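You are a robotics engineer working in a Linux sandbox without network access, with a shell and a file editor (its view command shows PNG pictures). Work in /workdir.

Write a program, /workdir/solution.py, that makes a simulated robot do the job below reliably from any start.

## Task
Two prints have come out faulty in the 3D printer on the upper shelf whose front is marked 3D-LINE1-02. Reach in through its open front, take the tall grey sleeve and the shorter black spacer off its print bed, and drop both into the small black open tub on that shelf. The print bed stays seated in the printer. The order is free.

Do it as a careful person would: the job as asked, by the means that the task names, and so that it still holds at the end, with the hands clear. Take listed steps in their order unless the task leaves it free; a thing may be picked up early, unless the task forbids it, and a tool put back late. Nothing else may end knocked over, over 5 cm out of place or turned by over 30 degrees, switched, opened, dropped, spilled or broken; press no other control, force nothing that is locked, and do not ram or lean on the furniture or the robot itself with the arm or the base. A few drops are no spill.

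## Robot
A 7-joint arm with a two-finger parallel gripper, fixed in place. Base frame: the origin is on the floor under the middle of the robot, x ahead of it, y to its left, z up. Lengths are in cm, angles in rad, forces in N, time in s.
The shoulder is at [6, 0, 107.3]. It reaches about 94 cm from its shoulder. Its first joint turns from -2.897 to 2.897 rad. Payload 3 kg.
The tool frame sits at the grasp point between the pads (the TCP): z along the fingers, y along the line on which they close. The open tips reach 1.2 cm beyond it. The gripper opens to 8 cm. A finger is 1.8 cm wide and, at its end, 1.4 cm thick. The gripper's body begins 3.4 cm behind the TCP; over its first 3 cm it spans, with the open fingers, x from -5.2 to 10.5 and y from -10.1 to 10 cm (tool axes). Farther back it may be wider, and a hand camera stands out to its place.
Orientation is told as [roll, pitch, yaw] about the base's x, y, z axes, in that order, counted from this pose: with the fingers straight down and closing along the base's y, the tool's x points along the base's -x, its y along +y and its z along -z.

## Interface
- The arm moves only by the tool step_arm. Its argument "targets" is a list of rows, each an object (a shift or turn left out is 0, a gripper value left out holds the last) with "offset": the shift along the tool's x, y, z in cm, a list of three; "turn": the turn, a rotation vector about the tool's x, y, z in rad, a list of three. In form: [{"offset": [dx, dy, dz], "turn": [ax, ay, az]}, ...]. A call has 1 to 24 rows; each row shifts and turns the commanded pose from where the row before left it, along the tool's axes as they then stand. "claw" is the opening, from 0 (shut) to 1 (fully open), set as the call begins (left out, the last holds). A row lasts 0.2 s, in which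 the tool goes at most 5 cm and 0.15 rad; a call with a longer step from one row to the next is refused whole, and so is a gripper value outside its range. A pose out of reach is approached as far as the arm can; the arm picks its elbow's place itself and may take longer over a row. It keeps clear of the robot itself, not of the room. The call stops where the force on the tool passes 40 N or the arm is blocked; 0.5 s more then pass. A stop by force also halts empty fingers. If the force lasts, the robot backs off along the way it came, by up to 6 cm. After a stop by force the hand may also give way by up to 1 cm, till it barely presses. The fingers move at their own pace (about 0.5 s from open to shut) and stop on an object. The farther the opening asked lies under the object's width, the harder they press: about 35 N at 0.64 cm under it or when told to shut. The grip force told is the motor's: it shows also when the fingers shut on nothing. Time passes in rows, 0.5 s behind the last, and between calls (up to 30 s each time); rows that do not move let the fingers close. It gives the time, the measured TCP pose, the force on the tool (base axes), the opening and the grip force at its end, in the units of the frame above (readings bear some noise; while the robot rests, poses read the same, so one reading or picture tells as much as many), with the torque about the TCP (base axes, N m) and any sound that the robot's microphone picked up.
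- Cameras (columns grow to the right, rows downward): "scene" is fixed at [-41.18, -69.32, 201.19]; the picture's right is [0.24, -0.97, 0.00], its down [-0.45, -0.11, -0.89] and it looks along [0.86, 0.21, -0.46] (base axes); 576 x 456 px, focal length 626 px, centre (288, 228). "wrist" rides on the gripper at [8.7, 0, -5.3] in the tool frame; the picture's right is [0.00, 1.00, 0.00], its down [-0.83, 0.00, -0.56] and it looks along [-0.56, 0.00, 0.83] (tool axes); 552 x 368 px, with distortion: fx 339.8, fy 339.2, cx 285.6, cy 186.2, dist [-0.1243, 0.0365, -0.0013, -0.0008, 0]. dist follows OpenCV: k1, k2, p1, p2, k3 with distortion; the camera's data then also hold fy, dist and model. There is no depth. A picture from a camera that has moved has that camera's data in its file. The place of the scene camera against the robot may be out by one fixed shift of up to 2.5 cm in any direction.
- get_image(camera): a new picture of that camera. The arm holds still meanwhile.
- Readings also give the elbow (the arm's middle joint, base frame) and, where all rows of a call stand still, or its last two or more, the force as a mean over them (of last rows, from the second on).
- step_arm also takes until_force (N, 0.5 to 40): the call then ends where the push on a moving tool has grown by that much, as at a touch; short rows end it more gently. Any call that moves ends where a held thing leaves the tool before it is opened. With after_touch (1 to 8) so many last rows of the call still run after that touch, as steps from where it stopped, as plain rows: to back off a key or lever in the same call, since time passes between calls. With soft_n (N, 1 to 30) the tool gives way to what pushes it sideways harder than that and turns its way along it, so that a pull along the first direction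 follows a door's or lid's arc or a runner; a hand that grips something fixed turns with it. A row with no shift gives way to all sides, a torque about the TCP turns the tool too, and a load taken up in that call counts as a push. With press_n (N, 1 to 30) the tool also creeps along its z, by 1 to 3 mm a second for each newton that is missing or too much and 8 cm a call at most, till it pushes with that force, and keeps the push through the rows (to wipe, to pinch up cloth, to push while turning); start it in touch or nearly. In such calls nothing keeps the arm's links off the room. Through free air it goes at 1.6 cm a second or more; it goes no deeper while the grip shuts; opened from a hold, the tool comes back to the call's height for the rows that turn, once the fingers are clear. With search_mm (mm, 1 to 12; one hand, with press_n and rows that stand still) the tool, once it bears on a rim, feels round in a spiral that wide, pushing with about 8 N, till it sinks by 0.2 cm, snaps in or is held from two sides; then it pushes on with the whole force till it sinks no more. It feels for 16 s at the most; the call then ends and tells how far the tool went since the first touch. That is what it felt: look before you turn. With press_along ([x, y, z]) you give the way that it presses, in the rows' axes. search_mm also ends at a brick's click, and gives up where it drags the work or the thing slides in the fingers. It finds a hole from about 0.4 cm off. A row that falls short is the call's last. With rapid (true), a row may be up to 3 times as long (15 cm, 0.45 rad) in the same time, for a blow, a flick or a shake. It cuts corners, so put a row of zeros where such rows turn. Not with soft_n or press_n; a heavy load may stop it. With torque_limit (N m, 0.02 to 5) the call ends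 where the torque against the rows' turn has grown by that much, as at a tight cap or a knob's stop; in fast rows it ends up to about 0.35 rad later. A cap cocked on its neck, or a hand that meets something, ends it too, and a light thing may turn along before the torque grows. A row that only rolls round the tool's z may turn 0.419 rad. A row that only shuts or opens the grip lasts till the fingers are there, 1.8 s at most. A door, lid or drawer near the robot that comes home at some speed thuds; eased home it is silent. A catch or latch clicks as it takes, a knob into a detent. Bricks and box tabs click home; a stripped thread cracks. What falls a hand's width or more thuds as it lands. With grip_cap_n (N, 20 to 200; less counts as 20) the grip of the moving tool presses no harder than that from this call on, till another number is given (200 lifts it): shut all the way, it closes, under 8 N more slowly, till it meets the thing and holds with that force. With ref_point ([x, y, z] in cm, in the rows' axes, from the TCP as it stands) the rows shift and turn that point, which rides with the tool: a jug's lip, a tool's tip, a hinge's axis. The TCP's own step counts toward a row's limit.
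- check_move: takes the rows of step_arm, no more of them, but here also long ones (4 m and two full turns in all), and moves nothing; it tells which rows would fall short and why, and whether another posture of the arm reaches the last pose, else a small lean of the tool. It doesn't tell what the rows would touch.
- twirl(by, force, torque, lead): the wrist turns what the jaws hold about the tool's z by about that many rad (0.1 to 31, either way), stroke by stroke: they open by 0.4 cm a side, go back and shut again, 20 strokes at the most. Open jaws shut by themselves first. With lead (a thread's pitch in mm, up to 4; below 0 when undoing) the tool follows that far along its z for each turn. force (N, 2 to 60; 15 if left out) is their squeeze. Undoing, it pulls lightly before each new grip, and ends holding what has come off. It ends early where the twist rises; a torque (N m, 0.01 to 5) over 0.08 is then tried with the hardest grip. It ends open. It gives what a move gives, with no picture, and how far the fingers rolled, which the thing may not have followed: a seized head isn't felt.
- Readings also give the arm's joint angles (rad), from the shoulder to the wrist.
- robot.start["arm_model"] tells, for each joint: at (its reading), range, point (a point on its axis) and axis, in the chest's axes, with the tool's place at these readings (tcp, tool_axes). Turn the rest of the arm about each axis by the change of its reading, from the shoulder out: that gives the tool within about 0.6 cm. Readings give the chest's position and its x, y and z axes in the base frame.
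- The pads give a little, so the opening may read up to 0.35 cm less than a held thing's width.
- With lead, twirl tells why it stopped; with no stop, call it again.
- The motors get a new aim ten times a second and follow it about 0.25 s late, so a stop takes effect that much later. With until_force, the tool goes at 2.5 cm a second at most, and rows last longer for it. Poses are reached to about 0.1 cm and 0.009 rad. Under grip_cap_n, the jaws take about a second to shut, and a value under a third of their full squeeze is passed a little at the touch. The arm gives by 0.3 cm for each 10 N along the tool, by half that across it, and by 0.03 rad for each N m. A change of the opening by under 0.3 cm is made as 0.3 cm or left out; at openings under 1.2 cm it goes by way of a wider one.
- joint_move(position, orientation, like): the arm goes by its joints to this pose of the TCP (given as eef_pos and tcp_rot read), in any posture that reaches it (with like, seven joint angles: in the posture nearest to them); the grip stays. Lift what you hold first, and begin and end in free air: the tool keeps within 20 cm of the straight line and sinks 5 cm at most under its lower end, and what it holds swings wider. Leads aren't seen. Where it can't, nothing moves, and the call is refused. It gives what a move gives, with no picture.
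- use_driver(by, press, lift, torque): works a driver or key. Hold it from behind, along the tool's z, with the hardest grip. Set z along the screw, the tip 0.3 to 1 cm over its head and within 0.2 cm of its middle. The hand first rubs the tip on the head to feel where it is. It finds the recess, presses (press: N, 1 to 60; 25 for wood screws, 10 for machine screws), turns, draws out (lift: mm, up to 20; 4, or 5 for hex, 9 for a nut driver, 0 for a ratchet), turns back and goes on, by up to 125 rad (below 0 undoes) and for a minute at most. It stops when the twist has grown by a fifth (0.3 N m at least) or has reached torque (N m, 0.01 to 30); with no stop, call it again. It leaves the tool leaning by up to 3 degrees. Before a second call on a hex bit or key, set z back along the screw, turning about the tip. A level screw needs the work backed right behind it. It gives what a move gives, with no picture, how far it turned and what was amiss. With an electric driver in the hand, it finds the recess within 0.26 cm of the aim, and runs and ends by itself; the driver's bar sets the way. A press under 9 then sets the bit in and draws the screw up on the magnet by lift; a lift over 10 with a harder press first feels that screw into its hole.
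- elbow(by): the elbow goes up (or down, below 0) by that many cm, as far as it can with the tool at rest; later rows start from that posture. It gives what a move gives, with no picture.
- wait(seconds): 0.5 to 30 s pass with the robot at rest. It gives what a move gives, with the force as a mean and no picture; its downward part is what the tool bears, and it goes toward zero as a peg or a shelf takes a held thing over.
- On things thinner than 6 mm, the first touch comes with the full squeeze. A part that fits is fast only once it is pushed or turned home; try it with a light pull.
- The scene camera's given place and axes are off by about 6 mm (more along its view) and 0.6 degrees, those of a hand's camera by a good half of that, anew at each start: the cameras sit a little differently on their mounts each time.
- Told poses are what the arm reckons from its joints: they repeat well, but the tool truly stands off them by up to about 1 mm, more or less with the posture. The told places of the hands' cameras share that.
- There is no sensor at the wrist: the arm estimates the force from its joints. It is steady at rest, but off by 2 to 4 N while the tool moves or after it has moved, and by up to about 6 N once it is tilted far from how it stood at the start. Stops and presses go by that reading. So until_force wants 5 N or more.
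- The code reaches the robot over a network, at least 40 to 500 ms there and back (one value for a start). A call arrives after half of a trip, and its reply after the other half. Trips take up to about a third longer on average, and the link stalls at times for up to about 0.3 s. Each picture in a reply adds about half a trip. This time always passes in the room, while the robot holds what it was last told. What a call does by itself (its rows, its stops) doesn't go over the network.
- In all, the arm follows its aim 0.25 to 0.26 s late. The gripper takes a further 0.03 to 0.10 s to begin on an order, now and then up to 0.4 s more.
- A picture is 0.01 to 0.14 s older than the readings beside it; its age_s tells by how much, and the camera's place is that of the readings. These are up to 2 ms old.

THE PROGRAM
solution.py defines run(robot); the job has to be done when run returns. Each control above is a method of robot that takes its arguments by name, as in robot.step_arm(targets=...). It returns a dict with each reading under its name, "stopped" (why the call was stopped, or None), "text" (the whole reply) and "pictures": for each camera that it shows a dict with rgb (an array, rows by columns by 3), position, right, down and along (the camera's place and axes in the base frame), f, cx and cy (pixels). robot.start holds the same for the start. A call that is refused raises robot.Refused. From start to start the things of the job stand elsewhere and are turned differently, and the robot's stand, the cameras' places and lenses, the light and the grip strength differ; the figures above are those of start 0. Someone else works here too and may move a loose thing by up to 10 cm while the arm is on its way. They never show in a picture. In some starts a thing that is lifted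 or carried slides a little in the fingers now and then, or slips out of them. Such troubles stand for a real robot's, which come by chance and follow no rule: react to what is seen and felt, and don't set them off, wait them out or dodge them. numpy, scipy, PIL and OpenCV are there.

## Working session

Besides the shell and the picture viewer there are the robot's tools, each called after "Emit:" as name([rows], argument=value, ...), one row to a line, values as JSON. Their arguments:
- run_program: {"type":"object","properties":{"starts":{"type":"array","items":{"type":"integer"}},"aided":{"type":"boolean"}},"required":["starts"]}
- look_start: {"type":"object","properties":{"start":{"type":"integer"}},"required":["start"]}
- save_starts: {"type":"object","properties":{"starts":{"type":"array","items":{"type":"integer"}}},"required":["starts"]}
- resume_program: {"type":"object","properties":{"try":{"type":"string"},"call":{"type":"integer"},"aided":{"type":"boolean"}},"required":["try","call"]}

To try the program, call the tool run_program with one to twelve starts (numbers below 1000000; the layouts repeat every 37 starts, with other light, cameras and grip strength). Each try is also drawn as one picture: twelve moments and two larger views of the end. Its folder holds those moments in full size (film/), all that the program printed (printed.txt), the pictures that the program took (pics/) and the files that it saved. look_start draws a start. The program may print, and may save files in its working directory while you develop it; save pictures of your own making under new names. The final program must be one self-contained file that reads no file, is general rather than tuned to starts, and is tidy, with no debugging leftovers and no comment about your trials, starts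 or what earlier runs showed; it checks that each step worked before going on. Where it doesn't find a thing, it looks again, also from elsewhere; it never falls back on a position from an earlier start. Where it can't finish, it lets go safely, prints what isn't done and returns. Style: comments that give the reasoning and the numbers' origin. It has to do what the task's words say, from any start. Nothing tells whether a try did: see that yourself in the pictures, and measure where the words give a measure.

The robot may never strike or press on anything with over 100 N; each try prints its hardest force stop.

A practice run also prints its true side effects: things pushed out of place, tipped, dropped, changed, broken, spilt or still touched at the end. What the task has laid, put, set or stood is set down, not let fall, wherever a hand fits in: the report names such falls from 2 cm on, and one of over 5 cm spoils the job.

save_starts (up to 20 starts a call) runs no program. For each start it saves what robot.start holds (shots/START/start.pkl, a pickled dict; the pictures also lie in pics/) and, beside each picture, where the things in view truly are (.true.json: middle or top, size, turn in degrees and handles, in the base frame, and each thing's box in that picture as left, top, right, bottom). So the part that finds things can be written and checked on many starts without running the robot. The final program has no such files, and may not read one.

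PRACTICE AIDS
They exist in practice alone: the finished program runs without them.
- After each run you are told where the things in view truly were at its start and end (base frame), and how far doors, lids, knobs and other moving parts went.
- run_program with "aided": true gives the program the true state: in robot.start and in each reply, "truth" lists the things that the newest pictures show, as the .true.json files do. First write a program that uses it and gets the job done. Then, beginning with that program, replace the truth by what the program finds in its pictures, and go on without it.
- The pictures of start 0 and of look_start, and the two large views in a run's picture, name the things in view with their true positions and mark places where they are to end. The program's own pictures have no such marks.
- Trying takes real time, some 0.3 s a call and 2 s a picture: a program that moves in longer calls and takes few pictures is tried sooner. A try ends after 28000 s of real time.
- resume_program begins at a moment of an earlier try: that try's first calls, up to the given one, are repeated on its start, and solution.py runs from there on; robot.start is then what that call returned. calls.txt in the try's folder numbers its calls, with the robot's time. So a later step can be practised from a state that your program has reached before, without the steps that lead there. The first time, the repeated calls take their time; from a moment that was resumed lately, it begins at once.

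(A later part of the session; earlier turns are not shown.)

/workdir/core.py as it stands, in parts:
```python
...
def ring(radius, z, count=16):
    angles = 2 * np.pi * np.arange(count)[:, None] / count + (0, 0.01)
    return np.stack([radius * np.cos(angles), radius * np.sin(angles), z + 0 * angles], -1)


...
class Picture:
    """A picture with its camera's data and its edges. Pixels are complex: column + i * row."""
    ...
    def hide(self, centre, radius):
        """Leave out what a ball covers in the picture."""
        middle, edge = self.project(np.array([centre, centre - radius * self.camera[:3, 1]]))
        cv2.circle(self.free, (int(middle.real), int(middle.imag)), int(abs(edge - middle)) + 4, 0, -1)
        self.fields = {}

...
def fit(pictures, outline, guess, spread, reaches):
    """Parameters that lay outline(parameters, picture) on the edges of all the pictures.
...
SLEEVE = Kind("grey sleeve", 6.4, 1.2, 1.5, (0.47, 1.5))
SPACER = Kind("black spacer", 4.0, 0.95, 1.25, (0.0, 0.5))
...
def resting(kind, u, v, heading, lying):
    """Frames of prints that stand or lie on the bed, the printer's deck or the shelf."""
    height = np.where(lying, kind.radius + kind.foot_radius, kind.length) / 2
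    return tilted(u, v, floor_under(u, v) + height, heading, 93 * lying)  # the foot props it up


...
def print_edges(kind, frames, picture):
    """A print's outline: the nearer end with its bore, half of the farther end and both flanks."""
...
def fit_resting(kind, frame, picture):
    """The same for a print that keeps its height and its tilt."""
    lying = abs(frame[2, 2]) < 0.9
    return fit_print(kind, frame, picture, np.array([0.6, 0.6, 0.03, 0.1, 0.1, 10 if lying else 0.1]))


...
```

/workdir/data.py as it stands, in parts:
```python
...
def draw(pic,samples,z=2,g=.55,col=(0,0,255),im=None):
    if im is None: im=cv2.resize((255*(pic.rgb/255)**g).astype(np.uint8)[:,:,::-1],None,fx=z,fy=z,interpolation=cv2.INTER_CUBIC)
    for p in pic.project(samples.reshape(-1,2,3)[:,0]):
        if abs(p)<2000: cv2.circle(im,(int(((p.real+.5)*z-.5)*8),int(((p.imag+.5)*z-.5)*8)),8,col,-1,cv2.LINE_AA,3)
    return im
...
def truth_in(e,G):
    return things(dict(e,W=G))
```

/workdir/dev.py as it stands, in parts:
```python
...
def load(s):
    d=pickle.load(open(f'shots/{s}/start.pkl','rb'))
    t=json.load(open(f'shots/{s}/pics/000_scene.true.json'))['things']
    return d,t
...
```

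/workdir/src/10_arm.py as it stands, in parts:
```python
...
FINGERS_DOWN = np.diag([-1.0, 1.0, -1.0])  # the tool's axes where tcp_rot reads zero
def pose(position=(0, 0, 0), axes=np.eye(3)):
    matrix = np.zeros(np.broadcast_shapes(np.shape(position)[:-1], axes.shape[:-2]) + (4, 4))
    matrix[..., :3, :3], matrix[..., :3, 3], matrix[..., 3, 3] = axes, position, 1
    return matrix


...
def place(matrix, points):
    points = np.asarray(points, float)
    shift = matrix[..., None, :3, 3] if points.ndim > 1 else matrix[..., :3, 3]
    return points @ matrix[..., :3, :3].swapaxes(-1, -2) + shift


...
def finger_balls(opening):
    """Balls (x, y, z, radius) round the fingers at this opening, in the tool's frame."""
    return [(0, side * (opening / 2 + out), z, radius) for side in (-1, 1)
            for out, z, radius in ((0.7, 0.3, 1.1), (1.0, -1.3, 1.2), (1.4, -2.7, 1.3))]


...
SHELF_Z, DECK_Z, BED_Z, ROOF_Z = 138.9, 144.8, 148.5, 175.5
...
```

```bash
cd /workdir && cat src/34_things* src/40_plan*
```

```text
# ---------------------------------------------------------------------------------------------
# The loose things, in the printer's frame. Sizes are measured with the hand camera.
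# ---------------------------------------------------------------------------------------------

# A print is a tube with a wider foot ring. Its frame is at its middle, z pointing to its top.
# Shade is the range of its flank's brightness against the bed's.
Kind = namedtuple("Kind", "name length radius foot_radius shade")
SLEEVE = Kind("grey sleeve", 6.4, 1.2, 1.5, (0.47, 1.5))
SPACER = Kind("black spacer", 4.0, 0.95, 1.25, (0.0, 0.5))

TUB_HALF = np.array([3.1, 4.5])  # outside, at the rim; the tub's frame is on the floor under it
TUB_WALL = 0.2
TUB_FLOOR_Z, RIM_Z = 139.3, 146.8


def floor_under(u, v):
    on_bed = (np.abs(u) < 8) & (np.abs(v) < 17.5)
    return np.where(on_bed, BED_Z, np.where((u > FRONT_U) & (np.abs(v) < SIDE_V), DECK_Z, SHELF_Z))


def tilted(u, v, z, heading, tilt):
    return flat_pose(u, v, z, heading) @ pose(axes=Rotation.from_rotvec(
        np.radians(tilt)[..., None] * (0, 1, 0)).as_matrix())


def resting(kind, u, v, heading, lying):
    """Frames of prints that stand or lie on the bed, the printer's deck or the shelf."""
    height = np.where(lying, kind.radius + kind.foot_radius, kind.length) / 2
    return tilted(u, v, floor_under(u, v) + height, heading, 93 * lying)  # the foot props it up


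def facing(frames, picture):
    """The frames spun about their z till x faces the camera, and the camera's x and z in them."""
    x, y, z = np.moveaxis(place(np.linalg.inv(frames), picture.camera[:3, 3]), -1, 0)
    return frames @ flat_pose(0, 0, 0, np.degrees(np.arctan2(y, x))), np.hypot(x, y), z


END = 32  # so many of a print's edge samples, the first ones, belong to its nearer end


def print_edges(kind, frames, picture):
    """A print's outline: the nearer end with its bore, half of the farther end and both flanks."""
    frames, _, height = facing(frames, picture)
    flanks = [strokes([(0.1, side * kind.radius, end * (kind.length / 2 - 0.3)) for end in (-1, 1)], 0.5)
              for side in (-1, 1)]
    ends = [(kind.radius - 0.03, kind.length / 2), (kind.foot_radius, -kind.length / 2)]
    views = [np.concatenate([ring(*near, 20), ring(kind.radius / 2, near[1], END - 20),
                             np.roll(ring(*far, 20), 5, 0)[:11], *flanks]) for near, far in (ends, ends[::-1])]
    return np.where((height > 0)[..., None, None, None], *(laid(frames, view) for view in views))


def fit_print(kind, frame, picture, spread, axes=np.eye(3), count=None):
    """The print's frame, moved within the spread (six values, as for nudge) till it fits the
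    picture, and the share of its outline in view that fits. Count limits the samples used."""
    edges = print_edges(kind, frame, picture)[:count]
    pixels = picture.project(edges[:, 0])
    near_end = np.c_[pixels.real, pixels.imag][:20].astype(np.float32)
    seen = picture.read(picture.free, pixels) > 0
    seen[END:] &= np.array([cv2.pointPolygonTest(near_end, (p.real, p.imag), True) < -3 for p in pixels[END:]], bool)
    if seen.sum() < 12:
        return frame, 0.0
    pivot = pose(frame[:3, 3], axes)

    def change(x):
        return pivot @ nudge(x) @ np.linalg.inv(pivot)

    found, share = fit([picture], lambda x, _: laid(change(x), edges[seen]), np.zeros(6), spread, (8, 4, 2.5))
    return change(found) @ frame, share * min(seen.sum() / 20, 1)


def fit_resting(kind, frame, picture):
    """The same for a print that keeps its height and its tilt."""
    lying = abs(frame[2, 2]) < 0.9
    return fit_print(kind, frame, picture, np.array([0.6, 0.6, 0.03, 0.1, 0.1, 10 if lying else 0.1]))


def looks_right(kind, frame, picture):
    """Is the flank as bright as this print's against the floor beside it, and not orange?"""
    frame = facing(frame, picture)[0]

    def colour(x, y):
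        pixels = picture.project(place(frame, grid([x], [-y, y], np.linspace(-0.3, 0.3, 7) * kind.length)))
        return np.median([picture.read(plane, pixels) for plane in np.moveaxis(picture.rgb, 2, 0)], 1) + 1

    red, green, blue = colour(kind.radius, 0.3) / colour(0, 1.5 * kind.foot_radius)
    # The deck is about as bright as the bed, the shelf 0.43 times.
    shade = green * (0.43 if floor_under(*frame[:2, 3]) == SHELF_Z else 1)
    return kind.shade[0] < shade < kind.shade[1] and blue > 0.85 * red


def best_print(kind, picture, trials, frames, refine):
    """The frame that fits best of frames(trials), each trial beginning with u and v, and its share."""
    def score(trials):
        return picture.support(print_edges(kind, frames(trials), picture)[:, ::2], 3).mean(1)

    trials = trials[picture.read(picture.free, picture.project(frames(trials)[:, :3, 3])) > 0]
    if len(trials) == 0:
        return None, 0.0
    others = np.full(trials.shape[1] - 2, 45)
    return max((refine(frames(guess)) for guess in best_of(trials, score, 8, np.r_[1.2, 1.2, others])),
               key=lambda result: result[1])


def find_print(kind, picture):
    """A print that stands or lies anywhere in or beside the printer: its frame, or None."""
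    def refine(frame):
        frame, share = fit_resting(kind, frame, picture)
        return frame, share * looks_right(kind, frame, picture)

    def search(u, v, step, headings, lying):
        return best_print(kind, picture, grid(np.arange(*u, step), np.arange(*v, step), headings, [lying]),
                          lambda trials: resting(kind, *trials.T), refine)

    anywhere = (-26, 8), (-44, 29)
    results = [search((-7.8, 8), (-17.3, 17.5), 0.3, [0], 0), search(*anywhere, 0.4, [0], 0)]
    # Chance alone fits up to half of an outline. Standing on the bed is likeliest, and gets a lead.
    frame, share = max(zip([frame for frame, _ in results], [share for _, share in results] + np.array([0.1, 0])),
                       key=lambda result: result[1])
    DBG[:] = results
    return frame if share > 0.62 else None
DBG = []


def find_in_tub(picture, tub):
    """The sleeve where it stands in the tub, or None. Only its upper end catches the light."""
    trials = grid(np.arange(-2, 2.1, 0.2), np.arange(-3.4, 3.5, 0.2), [TUB_FLOOR_Z + SLEEVE.length / 2], [0])

    def score(trials):
        return picture.support(print_edges(SLEEVE, tub @ flat_pose(*trials.T), picture)[:, :END], 2).mean(1)

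    spread = np.array([0.6, 0.6, 0.3, 6, 6, 0.1])
    frame, share = max((fit_print(SLEEVE, tub @ flat_pose(*guess), picture, spread, count=END)
                        for guess in best_of(trials, score, 3, 0.8)), key=lambda result: result[1])
    DBG[:] = [(frame, share)]
    return frame if share > 0.5 else None


def find_perched(kind, picture, tub):
    """A print that has come to rest across the tub's mouth: its frame, or None."""
    trials = grid(np.arange(-3.5, 3.6, 0.5), np.arange(-5, 5.1, 0.5), RIM_Z + np.array([0, 1.2]),
                  np.arange(0, 360, 20), [0, 30, 60, 90, 120])
    spread = np.array([0.6, 0.6, 0.4, 12, 12, 12])
    frame, share = best_print(kind, picture, trials, lambda trials: tub @ tilted(*trials.T),
                              lambda frame: fit_print(kind, frame, picture, spread))
    DBG[:] = [(frame, share)]
    return frame if share > 0.7 else None


def rounded(half, z, radius):
    """Edge samples of a level rectangle with round corners."""
    arcs = ring(radius, z, 12) @ turned("z", 15).T
    return np.concatenate([oblong((-half[0], half[0]), (-half[1], half[1]), z, radius, 0.5),
                           arcs + np.sign(arcs[:, :1]) * np.r_[np.subtract(half, radius), 0]])


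TUB_RIM = rounded(TUB_HALF - TUB_WALL / 2, RIM_Z, 0.6)


def find_tub(pictures, former=None):
    """The tub's frame on the shelf beside the printer, or None if no place clearly fits best."""
    def score(trials):
        return sum(picture.support(laid(flat_pose(*trials.T), TUB_RIM[::2]), 2.5).mean(1) for picture in pictures)

    def refine(u, v, _, yaw):
        (u, v, yaw), share = fit(pictures, lambda x, _: laid(flat_pose(x[0], x[1], 0, x[2]), TUB_RIM),
                                 (u, v, yaw), (1, 1, 8), (10, 5, 2.5))
        return flat_pose(u, v, 0, yaw), share

    def same(a, b):
        return np.linalg.norm(a[:2, 3] - b[:2, 3]) < 1.2 and abs(a[:2, 0] @ b[:2, 0]) > 0.98

    trials = grid(np.arange(-25, 6, 0.4), np.arange(-45, -31, 0.4), [0], np.arange(0, 180, 6))
    guesses = best_of(trials, score, 10, (1.2, 1.2, 0, 15))
    if former is not None:
        guesses.append((*former[:3, 3], np.degrees(np.arctan2(former[1, 0], former[0, 0]))))
    results = [refine(*guess) for guess in guesses]
    if former is not None:  # where it stood before, less evidence will do
        results = [(frame, share + 0.15 * same(frame, former)) for frame, share in results]
    best, share = max(results, key=lambda result: result[1])
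    rival = max([0.35] + [share for frame, share in results if not same(frame, best)])
    DBG[:] = [(best, share, rival)]
    return best if share > rival + 0.12 else None


# ---------------------------------------------------------------------------------------------
# Where the hand looks from, takes a print and leaves it
# ---------------------------------------------------------------------------------------------

CAMERA_IN_TOOL = np.array([8.7, 0.0, -5.3])
LIFT = 0.7  # clears the bed, and leaves the camera its room under the roof

Grip = namedtuple("Grip", "stops opening least")


def print_box(kind, frame):
    return frame, np.array([kind.foot_radius, kind.foot_radius, kind.length / 2])


def tub_boxes(tub):
    """The tub's four walls."""
    (x, y), z = TUB_HALF, (SHELF_Z, RIM_Z)
    walls = [box((side * x, side * (x - TUB_WALL)), (-y, y), z) for side in (-1, 1)]
    walls += [box((-x, x), (side * y, side * (y - TUB_WALL)), z) for side in (-1, 1)]
    return [(tub @ frame, half) for frame, half in walls]


def print_balls(kind, frame):
    """Balls inside a print's outline, along its axis."""
    reach = kind.length / 2 - kind.radius
    centres = place(frame, np.linspace(-reach, reach, 4)[:, None] * UP)
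    return [(*centre, kind.radius) for centre in centres]


def backed(tools, way, slope=0.0):
    """The poses drawn back against the way that the fingers point, level or rising by the slope."""
    ahead = tools[..., :3, 2] * (1, 1, 0)
    ahead /= np.linalg.norm(ahead, axis=-1, keepdims=True)
    slope = np.radians(slope)[..., None]
    return moved(tools, way * (np.sin(slope) * UP - np.cos(slope) * ahead))


def plan_view(arm, target, distance, yaw, pitch):
    """A pose near the wished one from which the hand camera sees the target over the fingers."""
    def stops(trials):
        distance, yaw, pitch, aside, below = trials.T
        # The camera's axis dips 34 degrees more than the fingers do.
        sight = hand((0, 0, 0), yaw + aside, pitch + 34 - below)[:, :3, 2]
        return [hand(target - distance[:, None] * sight, yaw, pitch) @ pose(-CAMERA_IN_TOOL)]

    wish, scale = np.array([distance, yaw, pitch, 0, 8]), np.array([4, 15, 8, 8, 5])
    return arm.choose(stops, lambda trials: -np.square((trials - wish) / scale).sum(1) / 2,
                      [wish], scale, room=2.0)[0]


def plan_grip(arm, kind, frame):
    """The best grip of a print: a stop 7 cm before it, one just over the grip, and the grip.

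    On the bed the hand comes in level, as the roof leaves the camera only about 2 cm; a dip near
    27 degrees keeps the gripper's body off the bed and the wrist under the roof. Where reach or
    room run short, the print is taken nearer its top and nearer the fingertips.
    """
    axis = frame[:3, 2] * (1 if frame[2, 2] > 0 else -1)
    yaw = arm.bearing(frame[:3, 3]) / 2
    # Yaw, pitch, the place along the axis, how far the TCP stays short of it, the way's slope.
    if axis[2] > 0.95:
        choices = [(2 * kind.radius, (yaw, 27, 1.0, 0, 0), (15, 6, 0.4, 0.2, 8))]
    else:
        # The jaws close level, so the print's heading sets the yaw: across its flanks or its ends.
        heading = np.degrees(np.arctan2(axis[1], axis[0]))
        choices = [(width, (yaw + (heading + turn - yaw + 90) % 180 - 90, 55, 0, 0.5, 40), (8, 15, 0.5, 0.2, 15))
                   for width, turn in ((2 * kind.radius, 0), (kind.length, 90))]

    def stops(trials):
        yaw, pitch, along, short, slope = trials.T
        along = np.minimum(along, kind.length / 2 - 0.2)  # the pad still covers 1 cm of the print
        grips = hand(frame[:3, 3] + along[:, None] * axis, yaw, pitch)
        grips = moved(grips, -np.clip(short, 0, 0.7)[:, None] * grips[:, :3, 2])
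        above = moved(grips, LIFT * UP)
        return [backed(above, 7, np.maximum(slope, 0)), above, grips]

    grips, opening = [], arm.opening
    for play in (3.6, 1.6):
        for width, wish, scale in choices:
            arm.opening = min(width + play, 8)
            way, least = arm.choose(stops, lambda trials: -np.square((trials - wish) / scale).sum(1) / 6,
                                    [wish], scale, room=1.0)
            grips.append(Grip(way, arm.opening, least))
        best = max(grips, key=lambda grip: min(grip.least, 0.1))
        if best.least > -0.1:
            break
    arm.opening = opening
    return best


def plan_release(arm, kind, held, tub, toward, occupied):
    """Stops that bring the held print into the tub's mouth, with the hand clear all round.

    The print goes to the end that lies toward the given direction, and keeps off the occupied
    places, which are the tops of prints that stand in the tub.
    """
    ends = place(held, np.array([-0.5, 0, 0.5])[:, None] * kind.length * UP)
    radii = np.array([kind.foot_radius, kind.radius, kind.radius])
    end = np.sign(tub[:3, 1] @ toward)

    def survey(tools):
        """Foot, middle and top in the tub's frame, their margins in its mouth, and the lean."""
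        tools = np.linalg.inv(tub) @ tools
        points, axis = place(tools, ends), tools[:, :3, :3] @ held[:3, 2]
        across = np.sqrt(1 - np.clip(axis, -1, 1) ** 2)  # how far a ring reaches along each axis
        margins = (TUB_HALF - TUB_WALL - np.abs(points[..., :2]) - radii[:, None] * across[:, None, :2]).min(-1)
        # The upper end may overhang the rim: with the middle well inside, the print tips in.
        upper = np.where(axis[:, 2] > 0, 2, 0)
        margins[np.arange(len(tools)), upper] += kind.radius + 1.5 * across[:, 2]
        margins[:, 1] = (TUB_HALF - TUB_WALL - np.abs(points[:, 1, :2])).min(-1) - kind.radius
        return points, margins.min(-1), across[:, 2]

    def stops(trials):
        tools = hand(trials[:, :3], *trials[:, 3:].T)
        points, _, lean = survey(tools)
        lowest = points[..., 2].min(-1) - lean * kind.foot_radius
        over = moved(tools, np.maximum(RIM_Z + 1.2 - lowest, 0.1)[:, None] * UP)
        return [backed(moved(over, 1.5 * UP), 6), over, tools]

    def value(trials):
        points, margin, lean = survey(stops(trials)[-1])
        for top in occupied:
            apart = np.linalg.norm(points[..., :2] - place(np.linalg.inv(tub), top)[:2], axis=-1)
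            margin = np.minimum(margin, (apart - radii).min(-1) - SLEEVE.radius)
        return 8 * (np.minimum(margin, 1.1) + 0.1 * margin - 0.1 * points[:, 1, 2] - 2 * lean ** 2
                    + 0.3 * end * points[:, 1, 1] * (not occupied))

    wishes = [(*place(tub, (0, y, RIM_Z + 3)), yaw, 28, 0) for y, yaw in ((-end, -50), (end, -35), (end, -65))]
    way, least = arm.choose(stops, value, wishes, (1, 1, 1, 12, 8, 8), room=0.8)
    if least < -0.3 or survey(way[-1][None])[1][0] < 0.2:
        raise Trouble("the hand can't get over the tub")
    return way
```

```bash
cd /workdir && cat src/50_job.py devlog.py data.py logsheet.py mk.sh
```

```text
# ---------------------------------------------------------------------------------------------
# The job
# ---------------------------------------------------------------------------------------------

# Views as (target, distance, yaw, pitch). The tub is seen from several sides, as it is black in
# a dark corner. The first view of the prints takes in the whole bed.
TUB_VIEWS = [((-12, -37, 145), *view) for view in ((30, -40, 20), (25, -50, 30), (22, -35, 36), (22, -65, 36))]
PRINT_VIEWS = [((-3, 1, BED_Z), 26, 0, 16), ((-9, -17, DECK_Z), 28, -20, 20), ((-6, 14, BED_Z), 26, 15, 18),
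               ((-20, -32, SHELF_Z), 30, -45, 30), ((-21, -8, SHELF_Z), 30, -10, 30), ((0, -5, BED_Z), 22, 25, 20)]
GUARD = 12.0  # N; twice the error of the force that the arm estimates


class Job:
    def __init__(self, robot):
        self.robot, self.arm = robot, Arm(robot)
        self.mount = np.eye(4)  # how the hand camera sits off its told pose
        self.tub = None
        self.left = [SLEEVE, SPACER]  # sleeve first: it stays standing, where it can be seen
        self.places = {}              # frames of the prints that are left, as last seen
        self.sleeve_top = None        # where the sleeve's top is, once it stands in the tub
        self.held = None              # kind and frame, in the tool's frame, of the print in hand
        self.way_in = []              # the stops of the last grip

    def look(self):
        """A picture of the hand camera in the printer's frame, with fingers and load masked."""
        picture = Picture(self.robot.get_image(camera="wrist")["pictures"]["wrist"])
        picture.camera = np.linalg.inv(self.arm.printer) @ picture.camera @ self.mount
        for ball in finger_balls(self.arm.reading["grip_width"]) + self.arm.load:
            picture.hide(place(self.arm.tool, ball[:3]), 1.15 * ball[3])
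        return picture

    def look_from(self, target, distance, yaw, pitch):
        self.avoid()
        self.arm.go(plan_view(self.arm, np.array(target, float), distance, yaw, pitch))
        return self.look()

    def avoid(self, target=None):
        """Tell the arm of the loose things; what isn't found yet blocks all of its likely places.

        Of the print to be gripped only the core counts: the hand's balls keep 1 cm to spare.
        """
        things = [box((-24, 6), (-44, -30), (SHELF_Z, RIM_Z))] if self.tub is None else tub_boxes(self.tub)
        for kind in self.left:
            if kind is target:
                things.append((self.places[kind], np.array([0.4, 0.4, kind.length / 2 - 0.3])))
            elif kind in self.places:
                things.append(print_box(kind, self.places[kind]))
        self.arm.things = things

    def find_printer(self):
        """Place the printer roughly with the scene camera. The arm may hide it, so it ducks."""
        picture = self.robot.start["pictures"]["scene"]
        for _ in range(3):
            printer, lead = find_printer(Picture(picture))
            if lead > 0.2:
                self.arm.printer = printer
                return
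            if self.arm.tool[2, 3] > SHOULDER[2] + 10:
                self.arm.follow([moved(self.arm.tool, -8 * UP)], guard=GUARD)
            picture = self.robot.get_image(camera="scene")["pictures"]["scene"]
        raise Trouble("the scene camera doesn't show the printer")

    def settle(self, pictures, search):
        """Correct the printer's frame and the camera's mount, if the pictures show the printer."""
        change, mount, share = register(pictures, search)
        if share < 0.55:
            return False
        self.arm.printer, self.mount = self.arm.printer @ change, self.mount @ mount
        for picture in pictures:
            picture.camera = np.linalg.inv(change) @ picture.camera @ mount
        return True

    def survey(self):
        """Measure the printer with the hand camera, read its marking and find the tub."""
        self.find_printer()
        self.avoid()
        self.arm.unfold()
        for turn in (-12, 24, None):
            front = self.look()
            if self.settle([front], search=6):
                whole, last_sign = read_marking(front, np.eye(4))
                if whole > 0.6 and last_sign > 0.45:
                    break
            if turn is None:
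                raise Trouble("no printer marked 3D-LINE1-02 is in view")
            tool = backed(self.arm.tool, 2)
            self.arm.follow([pose(tool[:3, 3], turned("z", turn) @ tool[:3, :3])], guard=GUARD)
        beside = [self.look_from(*view) for view in TUB_VIEWS[:2]]
        bed = self.look_from(*self.print_view(0))
        if not self.settle([front, *beside, bed], search=0.5):
            raise Trouble("the pictures of the printer don't agree")
        self.seek_tub(beside)
        self.note_prints(bed)

    def print_view(self, number):
        target, distance, yaw, pitch = PRINT_VIEWS[number]
        return target, distance, yaw + self.arm.bearing((0, 0)) / 2 * (target[1] > -25), pitch

    def seek_tub(self, pictures):
        """Find the tub in the pictures, adding views from elsewhere till its place is clear."""
        for view in TUB_VIEWS[::-1] + [None]:
            tub = find_tub(pictures[-3:], self.tub)
            if tub is not None:
                self.tub = tub
                return
            if view is None:
                raise Trouble("the tub isn't to be seen")
            pictures.append(self.look_from(*view))

    def note_prints(self, picture):
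        """Note the prints that the picture shows, and tell which these are."""
        found = {kind: find_print(kind, picture) for kind in self.left}
        found = {kind: frame for kind, frame in found.items() if frame is not None}
        self.places.update(found)
        return list(found)

    def choose_grip(self, kinds):
        """The first of these prints that the hand can get at, and its grip."""
        for kind in kinds:
            self.avoid(kind)
            grip = plan_grip(self.arm, kind, self.places[kind])
            if grip.least > -0.3:
                return kind, grip
        return None

    def seek_print(self):
        """Look round till a print is seen that can be gripped."""
        for number in range(len(PRINT_VIEWS)):
            choice = self.choose_grip(self.note_prints(self.look_from(*self.print_view(number))))
            if choice:
                return choice
        raise Stuck("no print that is left can be seen and reached")

    def pick(self, kind, grip):
        """Take a print. It is sighted three times on the way in, as someone may move it."""
        arm, (ready, above, at) = self.arm, grip.stops
        arm.set_jaws(grip.opening)
        self.avoid()
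        arm.go([ready])
        planned, shift = self.places[kind], np.zeros(3)
        for leg in ([], [between(ready, above, 2)[0]], [above, at]):
            arm.follow([moved(stop, shift) for stop in leg], 1.0, GUARD)
            frame, share = fit_resting(kind, self.places[kind], self.look())
            if share < 0.5 or apart(frame, self.places[kind])[0] > (0.4 if leg else 0.8):
                raise Trouble(f"the {kind.name} is no longer where it was")
            self.places[kind], shift = frame, (frame - planned)[:3, 3]
        self.way_in = [moved(stop, shift) for stop in grip.stops]
        arm.set_jaws(0)
        self.check_hold(kind)
        self.held = kind, np.linalg.inv(arm.tool) @ self.places.pop(kind)
        arm.load = print_balls(*self.held)
        arm.follow([self.way_in[1]], 0.5, GUARD + 3)

    def check_hold(self, kind):
        # The pads give by up to 0.35 cm.
        if self.arm.reading["grip_width"] < 2 * kind.radius - 0.5:
            raise Trouble(f"the jaws don't hold the {kind.name}")

    def drop(self):
        """Carry the held print over the tub, look once more, and let it go in the tub's mouth."""
        arm, (kind, held) = self.arm, self.held
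        # The sleeve goes to the far end, which leaves the easier end to the spacer.
        toward = (self.tub[:3, 3] - place(np.linalg.inv(arm.printer), SHOULDER)) * (1 if kind is SLEEVE else -1)
        occupied = [] if self.sleeve_top is None else [self.sleeve_top]
        for _ in range(3):
            self.avoid()
            way, tub = plan_release(arm, kind, held, self.tub, toward, occupied), self.tub
            arm.go(way)
            self.check_hold(kind)
            self.seek_tub([self.look()])
            shift = (self.tub - tub)[:3, 3]
            if np.linalg.norm(shift) < 0.6 and abs(self.tub[:3, 0] @ tub[:3, 1]) < 0.08 and apart(arm.tool, way[0])[0] < 1:
                break
        else:
            raise Trouble("the tub doesn't stay in its place")
        way = [moved(stop, shift) for stop in way]
        arm.follow(way[1:], 1.0, GUARD)
        self.check_hold(kind)
        self.let_go()
        arm.follow(way[1::-1], 1.0, GUARD)
        self.check_tub(kind)

    def let_go(self):
        self.arm.set_jaws(min(self.arm.reading["grip_width"] + 1.5, 8))
        self.held, self.arm.load = None, []

    def check_tub(self, kind):
        """Look into the tub after a drop. Inside, the black spacer can't be told from the dark,
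        so it counts as in when it is neither across the mouth nor on the shelf around."""
        self.arm.set_jaws(6)
        pictures = [self.look()]
        self.seek_tub(pictures)
        self.left.remove(kind)
        if SLEEVE not in self.left:
            sleeve = find_in_tub(pictures[-1], self.tub)
            self.sleeve_top = None if sleeve is None else place(sleeve, SLEEVE.length / 2 * UP)

    def recover(self):
        """After a hitch: if the jaws are empty, open them and draw back the way they point."""
        arm = self.arm
        arm.reading = self.robot.wait(seconds=2)  # what moves comes to rest
        if self.held and arm.reading["grip_width"] > 1.0:
            return
        self.held, arm.load = None, []
        arm.set_jaws(max(arm.opening, 6))
        self.avoid()
        ways = np.array([between(arm.tool, backed(arm.tool, 7, slope), 5) for slope in (10, 0, 25, 45)])
        slack = np.minimum(arm.foresee(ways)[0], 0.5).sum(1)
        arm.follow([ways[slack.argmax(), -1]], 1.0, GUARD)

    def clear_bed(self):
        """Bring the prints to the tub one by one, taking up again after each hitch."""
        choice, hitches = self.choose_grip([kind for kind in self.left if kind in self.places]), 0
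        while self.left:
            try:
                if not self.held:
                    self.pick(*(choice or self.seek_print()))
                self.drop()
            except Trouble as trouble:
                hitches += 1
                if hitches > 8:
                    raise
                print(f"Trying again: {trouble}.")
                self.recover()
            choice = None

    def withdraw(self):
        """End with empty jaws and the hand clear. A print still in hand is set down where it stood."""
        if self.held:
            ready, above, at = self.way_in
            self.avoid()
            self.arm.go([above, at], room=0.5)
            self.arm.follow([at], 0.5, GUARD)
            self.let_go()
            self.arm.follow([above, ready], 1.0, GUARD)
        if self.tub is not None:
            self.avoid()
            self.arm.go(plan_view(self.arm, np.array([-12, -20, DECK_Z]), 38, -25, 20))


class Stuck(Exception):
    pass


def run(robot):
    job = Job(robot)
    try:
        job.survey()
        job.clear_bed()
    except (Trouble, Stuck, robot.Refused) as trouble:
        print(f"Giving up: {trouble}.")
    try:
        job.withdraw()
    except (Trouble, robot.Refused) as trouble:
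        print(f"The hand isn't clear: {trouble}.")
    for kind in job.left:
        print(f"Not done: the {kind.name} isn't in the tub.")


# ---- development logger (not part of the final program)
import pickle, sys
np.set_printoptions(suppress=True, precision=2, linewidth=200)
_run = run
class _Spy:
    def __init__(s, robot):
        s.r = robot; s.start = robot.start; s.Refused = robot.Refused; s.log = []; s.last = robot.start; s.job = None
    def __getattr__(s, name):
        f = getattr(s.r, name)
        def g(**k):
            r = f(**k)
            if name == 'get_image':
                j = s.job; fr = sys._getframe(1); tags = []
                while fr and len(tags) < 3: tags.append(fr.f_code.co_name); fr = fr.f_back
                t = r.get('truth'); t = t if isinstance(t, list) or t is None else t['things']
                s.log.append(dict(tag='<'.join(tags[1:]), cam=r['pictures'][k['camera']], truth=t, G=j.arm.printer, mount=j.mount, load=j.arm.load, held=j.held and (j.held[0].name, j.held[1]),
                                  tub=j.tub, reading={a: b for a, b in s.last.items() if a not in ('pictures', 'truth')}))
            else:
                s.last = r
                if r.get('stopped') or 'sound' in r: print('  !', r.get('stopped'), r.get('sound'), 't', r['clock'], s.job.arm.tool[:3, 3], 'now', (np.linalg.inv(s.job.arm.printer) @ [*r['eef_pos'], 1])[:3])
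            return r
        return g
_init = Job.__init__
def _new(self, robot):
    robot.job = self; _init(self, robot)
Job.__init__ = _new
def run(robot):
    spy = _Spy(robot)
    try: _run(spy)
    finally: pickle.dump(spy.log, open('log.pkl', 'wb'))
import glob,pickle,json,numpy as np,cv2,dev,os
from core import *
def truthW(things):
    o,a=dev.frame_from_truth(things);return pose(o,dev.rz(a))
def scenes():
    out=[]
    for s in sorted(int(x) for x in os.listdir('shots')):
        d,t=dev.load(s);out.append((s,d['pictures']['scene'],truthW(t)))
    for f in sorted(glob.glob('runs/0[1-9][1-9]_start*/log.pkl')):
        d=os.path.dirname(f);c=json.load(open(d+'/pics/000_scene.json'));c['rgb']=cv2.imread(d+'/pics/000_scene.png')[:,:,::-1]
        out.append((int(d.split('start')[1]),c,pickle.load(open(f,'rb'))[0]['W']))
    return out
def logs(pat='runs/01[12]_start*/log.pkl'):
    for f in sorted(glob.glob(pat)):
        yield int(f.split('start')[1].split('/')[0]),pickle.load(open(f,'rb'))
def things(e):
    W=e['W'];inv=np.linalg.inv(W);K={};yaw=np.degrees(np.arctan2(W[1,0],W[0,0]))
    for x in e['truth']:
        p=place(inv,x['centre'])
        if x['name']=='purge tub':K['tub']=(p,(x['yaw']-yaw+90)%180-90)
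        elif x['name']=='printed sleeve':K['sleeve']=(p,x['tilt'])
        elif x['name']=='printed spacer' and p[1]<34:K['spacer']=(p,x['tilt'])
    return K
def draw(pic,samples,z=2,g=.55,col=(0,0,255),im=None):
    if im is None: im=cv2.resize((255*(pic.rgb/255)**g).astype(np.uint8)[:,:,::-1],None,fx=z,fy=z,interpolation=cv2.INTER_CUBIC)
    for p in pic.project(samples.reshape(-1,2,3)[:,0]):
        if abs(p)<2000: cv2.circle(im,(int(((p.real+.5)*z-.5)*8),int(((p.imag+.5)*z-.5)*8)),8,col,-1,cv2.LINE_AA,3)
    return im
def fingers(p,e,G,held=None):
    r=e['reading'];T=np.linalg.inv(G)@pose(r['eef_pos'],Rotation.from_euler("xyz", r["tcp_rot"]).as_matrix() @ FINGERS_DOWN)
    balls=np.array(finger_balls(r['grip_width']))
    for b in balls:
        c=place(T,b[:3]);q=p.project(c);rad=1.25*abs(p.project(c+b[3]*p.camera[:3,1]*-1)-q)
        cv2.circle(p.free,(int(q.real),int(q.imag)),int(rad),0,-1)
    if r['grip_width']<2.5 and r['grip_width']>1:
        cv2.circle(p.free,(280,335),70,0,-1)
    return T
_R={}
def registered(log,s):
    """pictures in the estimated printer frame; returns pictures, G"""
    f='reg.pkl';R=pickle.load(open(f,'rb')) if os.path.exists(f) else {}
    W=log[0]['W']
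    def pics(G,mount,es):
        P=[]
        for e in es:
            p=Picture(e['cam']);p.camera=np.linalg.inv(G)@p.camera@mount;p.tool=fingers(p,e,G);P.append(p)
        return P
    if s not in R:
        D,mount,sh=register(pics(W,np.eye(4),log[:4]),0.5);R[s]=(W@D,mount);pickle.dump(R,open(f,'wb'))
    G,mount=R[s];es=[e for e in log if 'dist' in e['cam']]
    return es,pics(G,mount,es),G
def truth_in(e,G):
    return things(dict(e,W=G))
import sys,pickle,numpy as np,cv2,dev
log=pickle.load(open(f'runs/{sys.argv[1]}/log.pkl','rb'))
sel=[e for e in log if e['cam']['rgb'].shape[1]==552]
if len(sys.argv)>2: sel=[sel[int(k)] for k in sys.argv[2].split(',')]
g=float(sys.argv[3]) if len(sys.argv)>3 else 0.55
ims=[]
for e in sel:
    im=dev.show(e['cam'],g);cv2.putText(im,e['tag'],(5,20),0,0.7,(0,255,255),2);ims.append(im)
while len(ims)%3:ims.append(ims[0]*0)
cv2.imwrite('view/s.png',np.vstack([np.hstack(ims[i:i+3]) for i in range(0,len(ims),3)]))
print([e['tag'] for e in log])
cat src/[0-4]*.py > core.py; cat core.py src/50_job.py $@ > solution.py
```

```bash
cd /workdir && cat >> data.py <<'EOF'
def newlog(d):
    log=pickle.load(open(f'runs/{d}/log.pkl','rb'));return [e for e in log if 'dist' in e['cam']]
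def toolof(e):
    r=e['reading'];return np.linalg.inv(e['G'])@pose(r['eef_pos'],Rotation.from_euler("xyz", r["tcp_rot"]).as_matrix() @ FINGERS_DOWN)
def picof(e,hide=True):
    p=Picture(e['cam']);p.camera=np.linalg.inv(e['G'])@p.camera@e['mount'];T=toolof(e)
    if hide:
        for b in finger_balls(e['reading']['grip_width'])+e['load']: p.hide(place(T,b[:3]),1.15*b[3])
    return p
def sheet(ims,name='view/s.png',n=3):
    ims=list(ims)
    while len(ims)%n:ims.append(ims[0]*0)
    cv2.imwrite(name,np.vstack([np.hstack(ims[i:i+n]) for i in range(0,len(ims),n)]))
EOF
cat > t20.py <<'EOF'
from data import *
import sys
np.set_printoptions(suppress=True,precision=2,linewidth=200)
log=newlog(sys.argv[1]);ims=[]
for i,e in enumerate(log):
    K=truth_in(e,e['G']) if e['truth'] else {}
    print(i,e['tag'],toolof(e)[:3,3],{k:v[0] for k,v in K.items()})
    if e['tag'].startswith('pick') and 'sleeve' in K and len(ims)<6:
        p=picof(e);f=resting(SLEEVE,*K['sleeve'][0][:2],0,0)
        fr,sh=fit_resting(SLEEVE,f,p);print('    ',fr[:3,3],sh)
        im=draw(p,print_edges(SLEEVE,fr,p),z=1);im[p.free==0]//=2;ims.append(im)
sheet(ims)
EOF
ls runs | tail -20; OMP_NUM_THREADS=1 python t20.py 016_start68 | head -40
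```

```text
012_start56
012_start57
012_start58
012_start59
012_start60
015_start61
015_start62
015_start63
016_start64
016_start65
016_start66
016_start67
016_start68
016_start69
016_start70
016_start71
016_start72
016_start73
016_start74
016_start75
0 survey<run [-25.05   0.75 157.64] {'sleeve': array([ -4.49,  -4.32, 151.7 ]), 'tub': array([-16.87, -41.56, 142.8 ]), 'spacer': array([-19.  ,  33.87, 140.9 ])}
1 look_from<survey [-26.37 -24.85 156.6 ] {'sleeve': array([ -4.62,  -1.37, 151.7 ]), 'tub': array([-16.84, -38.67, 142.8 ]), 'spacer': array([ -5.05,   7.63, 150.5 ])}
2 look_from<survey [-21.42 -26.52 155.51] {'sleeve': array([ -4.62,  -1.37, 151.7 ]), 'tub': array([-16.84, -38.67, 142.8 ]), 'spacer': array([ -5.05,   7.63, 150.5 ])}
3 look_from<survey [-19.31   4.25 156.1 ] {'sleeve': array([ -4.62,  -1.37, 151.7 ]), 'tub': array([-16.84, -38.67, 142.8 ]), 'spacer': array([ -5.05,   7.63, 150.5 ])}
4 pick<clear_bed [-11.5   -1.41 153.36] {'sleeve': array([ -4.64,  -1.38, 151.7 ]), 'tub': array([-16.59, -38.76, 142.8 ]), 'spacer': array([ -5.13,   7.62, 150.5 ])}
     [ -4.62  -1.38 151.7 ] 0.7692307692307693
5 pick<clear_bed [ -8.1   -1.41 153.34] {'sleeve': array([ -4.64,  -1.38, 151.7 ]), 'tub': array([-16.59, -38.76, 142.8 ]), 'spacer': array([ -5.13,   7.62, 150.5 ])}
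     [ -4.6   -1.39 151.7 ] 0.7868743907729726
6 pick<clear_bed [ -4.62  -1.45 152.55] {'sleeve': array([ -4.64,  -1.38, 151.7 ]), 'tub': array([-16.59, -38.76, 142.8 ]), 'spacer': array([ -5.13,   7.62, 150.5 ])}
     [ -4.6   -1.41 151.7 ] 0.4074074074074074
7 look_from<seek_print [-19.44   4.27 156.09] {'sleeve': array([ -4.64,  -1.38, 151.7 ]), 'tub': array([-16.59, -38.76, 142.8 ]), 'spacer': array([ -5.13,   7.62, 150.5 ])}
8 pick<clear_bed [-11.45  -1.41 153.29] {'sleeve': array([ -4.64,  -1.38, 151.7 ]), 'tub': array([-16.59, -38.76, 142.8 ]), 'spacer': array([ -5.13,   7.62, 150.5 ])}
     [ -4.59  -1.42 151.7 ] 0.8153846153846154
9 pick<clear_bed [ -8.16  -1.35 153.35] {'sleeve': array([ -4.64,  -1.38, 151.7 ]), 'tub': array([-16.59, -38.76, 142.8 ]), 'spacer': array([ -5.13,   7.62, 150.5 ])}
     [ -4.6  -1.4 151.7] 0.7364568937155564
10 pick<clear_bed [ -4.55  -1.39 152.61] {'sleeve': array([ -4.64,  -1.38, 151.7 ]), 'tub': array([-16.59, -38.76, 142.8 ]), 'spacer': array([ -5.13,   7.62, 150.5 ])}
     [ -4.59  -1.43 151.7 ] 0.37037037037037035
11 look_from<seek_print [-19.38   4.14 156.09] {'sleeve': array([ -4.64,  -1.38, 151.7 ]), 'tub': array([-16.59, -38.76, 142.8 ]), 'spacer': array([ -5.13,   7.62, 150.5 ])}
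12 pick<clear_bed [-11.49  -1.4  153.27] {'sleeve': array([ -4.64,  -1.38, 151.7 ]), 'tub': array([-16.59, -38.76, 142.8 ]), 'spacer': array([ -5.13,   7.62, 150.5 ])}
13 pick<clear_bed [ -8.06  -1.38 153.35] {'sleeve': array([ -4.64,  -1.38, 151.7 ]), 'tub': array([-16.59, -38.76, 142.8 ]), 'spacer': array([ -5.13,   7.62, 150.5 ])}
14 pick<clear_bed [ -4.58  -1.45 152.58] {'sleeve': array([ -4.64,  -1.38, 151.7 ]), 'tub': array([-16.59, -38.76, 142.8 ]), 'spacer': array([ -5.13,   7.62, 150.5 ])}
15 look_from<seek_print [-19.35   4.13 156.13] {'sleeve': array([ -4.64,  -1.38, 151.7 ]), 'tub': array([-16.59, -38.76, 142.8 ]), 'spacer': array([ -5.13,   7.62, 150.5 ])}
16 pick<clear_bed [-11.47  -1.29 153.34] {'sleeve': array([ -4.64,  -1.38, 151.7 ]), 'tub': array([-16.59, -38.76, 142.8 ]), 'spacer': array([ -5.13,   7.62, 150.5 ])}
17 pick<clear_bed [ -8.17  -1.38 153.28] {'sleeve': array([ -4.64,  -1.38, 151.7 ]), 'tub': array([-16.59, -38.76, 142.8 ]), 'spacer': array([ -5.13,   7.62, 150.5 ])}
18 pick<clear_bed [ -4.65  -1.46 152.59] {'sleeve': array([ -4.64,  -1.38, 151.7 ]), 'tub': array([-16.59, -38.76, 142.8 ]), 'spacer': array([ -5.13,   7.62, 150.5 ])}
19 look_from<seek_print [-19.33   4.09 156.13] {'sleeve': array([ -4.64,  -1.38, 151.7 ]), 'tub': array([-16.59, -38.76, 142.8 ]), 'spacer': array([ -5.13,   7.62, 150.5 ])}
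20 pick<clear_bed [-11.5   -1.31 153.33] {'sleeve': array([ -4.64,  -1.38, 151.7 ]), 'tub': array([-16.59, -38.76, 142.8 ]), 'spacer': array([ -5.13,   7.62, 150.5 ])}
21 pick<clear_bed [ -8.11  -1.44 153.31] {'sleeve': array([ -4.64,  -1.38, 151.7 ]), 'tub': array([-16.59, -38.76, 142.8 ]), 'spacer': array([ -5.13,   7.62, 150.5 ])}
22 pick<clear_bed [ -4.57  -1.41 152.66] {'sleeve': array([ -4.64,  -1.38, 151.7 ]), 'tub': array([-16.59, -38.76, 142.8 ]), 'spacer': array([ -5.13,   7.62, 150.5 ])}
23 look_from<seek_print [-19.32   4.2  156.07] {'sleeve': array([ -4.64,  -1.38, 151.7 ]), 'tub': array([-16.59, -38.76, 142.8 ]), 'spacer': array([ -5.13,   7.62, 150.5 ])}
24 pick<clear_bed [-11.56  -1.33 153.26] {'sleeve': array([ -4.64,  -1.38, 151.7 ]), 'tub': array([-16.59, -38.76, 142.8 ]), 'spacer': array([ -5.13,   7.62, 150.5 ])}
25 pick<clear_bed [ -8.12  -1.43 153.38] {'sleeve': array([ -4.64,  -1.38, 151.7 ]), 'tub': array([-16.59, -38.76, 142.8 ]), 'spacer': array([ -5.13,   7.62, 150.5 ])}
26 pick<clear_bed [ -4.54  -1.42 152.54] {'sleeve': array([ -4.64,  -1.38, 151.7 ]), 'tub': array([-16.59, -38.76, 142.8 ]), 'spacer': array([ -5.13,   7.62, 150.5 ])}
27 look_from<seek_print [-19.31   4.25 155.99] {'sleeve': array([ -4.64,  -1.38, 151.7 ]), 'tub': array([-16.59, -38.76, 142.8 ]), 'spacer': array([ -5.13,   7.62, 150.5 ])}
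28 pick<clear_bed [-11.58  -1.5  153.33] {'sleeve': array([ -4.64,  -1.38, 151.7 ]), 'tub': array([-16.59, -38.76, 142.8 ]), 'spacer': array([ -5.13,   7.62, 150.5 ])}
29 pick<clear_bed [ -8.12  -1.4  153.35] {'sleeve': array([ -4.64,  -1.38, 151.7 ]), 'tub': array([-16.59, -38.76, 142.8 ]), 'spacer': array([ -5.13,   7.62, 150.5 ])}
30 pick<clear_bed [ -4.48  -1.34 152.58] {'sleeve': array([ -4.64,  -1.38, 151.7 ]), 'tub': array([-16.59, -38.76, 142.8 ]), 'spacer': array([ -5.13,   7.62, 150.5 ])}
31 look_from<seek_print [-19.37   4.12 156.14] {'sleeve': array([ -4.64,  -1.38, 151.7 ]), 'tub': array([-16.59, -38.76, 142.8 ]), 'spacer': array([ -5.13,   7.62, 150.5 ])}
32 pick<clear_bed [-11.6   -1.47 153.45] {'sleeve': array([ -4.64,  -1.38, 151.7 ]), 'tub': array([-16.59, -38.76, 142.8 ]), 'spacer': array([ -5.13,   7.62, 150.5 ])}
33 pick<clear_bed [ -8.04  -1.45 153.26] {'sleeve': array([ -4.64,  -1.38, 151.7 ]), 'tub': array([-16.59, -38.76, 142.8 ]), 'spacer': array([ -5.13,   7.62, 150.5 ])}
```

View /workdir/view/s.png

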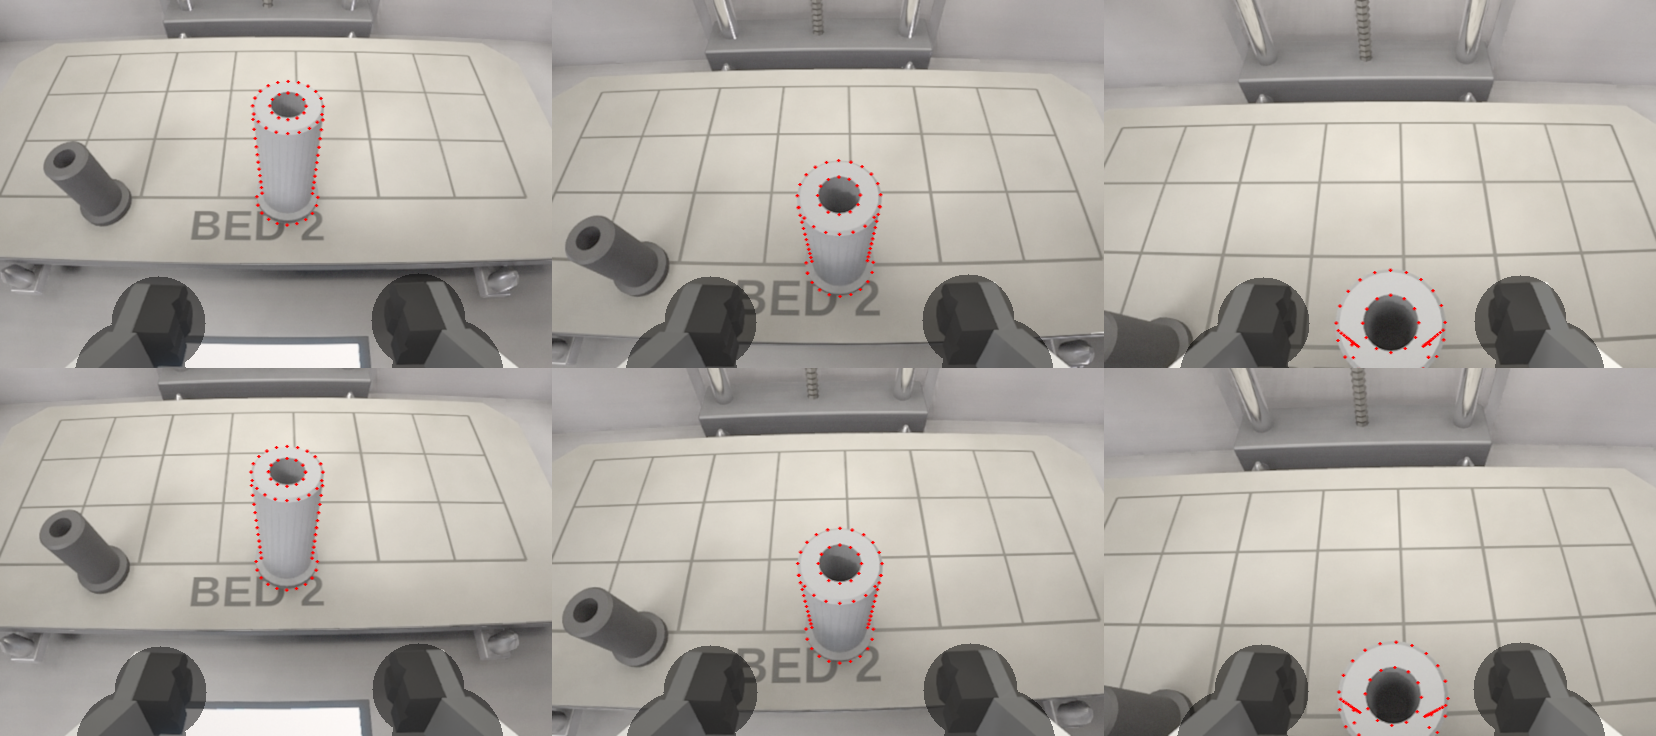

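```bash
cd /workdir && cat > t21.py <<'EOF'
from data import *
import sys
np.set_printoptions(suppress=True,precision=2,linewidth=200)
R={}
for d in sorted(os.listdir('runs')):
    if d[:3] not in('015','016'):continue
    log=newlog(d);n=0;seen=set()
    for i,e in enumerate(log):
        if not e['tag'].startswith('pick'):continue
        K=truth_in(e,e['G']);T=toolof(e)
        for name,kind in (('sleeve',SLEEVE),('spacer',SPACER)):
            if name in K and K[name][0][2]>149:
                dist=np.linalg.norm(K[name][0][:2]-T[:2,3]);st=int(dist>1.5)+int(dist>5)
                if dist>7.8 or (name,st) in seen:continue
                seen.add((name,st))
                p=picof(e);c=K[name][0];z=BED_Z+kind.length
                def ol(x,_): return np.concatenate([ring(x[2],z,30),ring(x[3],z,20)])+np.array([x[0],x[1],0])
                x,sh=fit([p],ol,[c[0],c[1],kind.radius-.03,kind.radius/2],(.5,.5,.3,.3),(8,4,2.5))
                f=resting(kind,*c[:2],0,0);fr,sh2=fit_resting(kind,f,p)
                R.setdefault((name,st),[]).append(np.r_[x[:2]-c[:2],x[2:],sh,sh2])
for k in sorted(R):
    a=np.array(R[k]);print(k,len(a),'mean',a.mean(0),'sd',a.std(0),'min',a.min(0)[-2:])
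EOF
OMP_NUM_THREADS=1 python t21.py
```

```text
('sleeve', 0) 15 mean [ 0.02 -0.02  1.11  0.59  0.8   0.64] sd [0.07 0.06 0.   0.   0.06 0.1 ] min [0.66 0.41]
('sleeve', 1) 15 mean [ 0.01 -0.01  1.17  0.58  0.86  0.79] sd [0.06 0.06 0.02 0.   0.04 0.04] min [0.8 0.7]
('sleeve', 2) 15 mean [-0.02 -0.01  1.19  0.57  0.86  0.8 ] sd [0.06 0.06 0.01 0.   0.05 0.04] min [0.78 0.75]
('spacer', 0) 13 mean [ 0.01 -0.02  0.93  0.46  0.83  0.89] sd [0.07 0.05 0.01 0.   0.08 0.07] min [0.72 0.76]
('spacer', 1) 13 mean [-0.01 -0.01  0.94  0.45  0.94  0.87] sd [0.06 0.05 0.01 0.01 0.03 0.03] min [0.86 0.82]
('spacer', 2) 14 mean [-0.02 -0.01  0.94  0.45  0.95  0.89] sd [0.08 0.05 0.   0.01 0.03 0.04] min [0.9  0.84]
```

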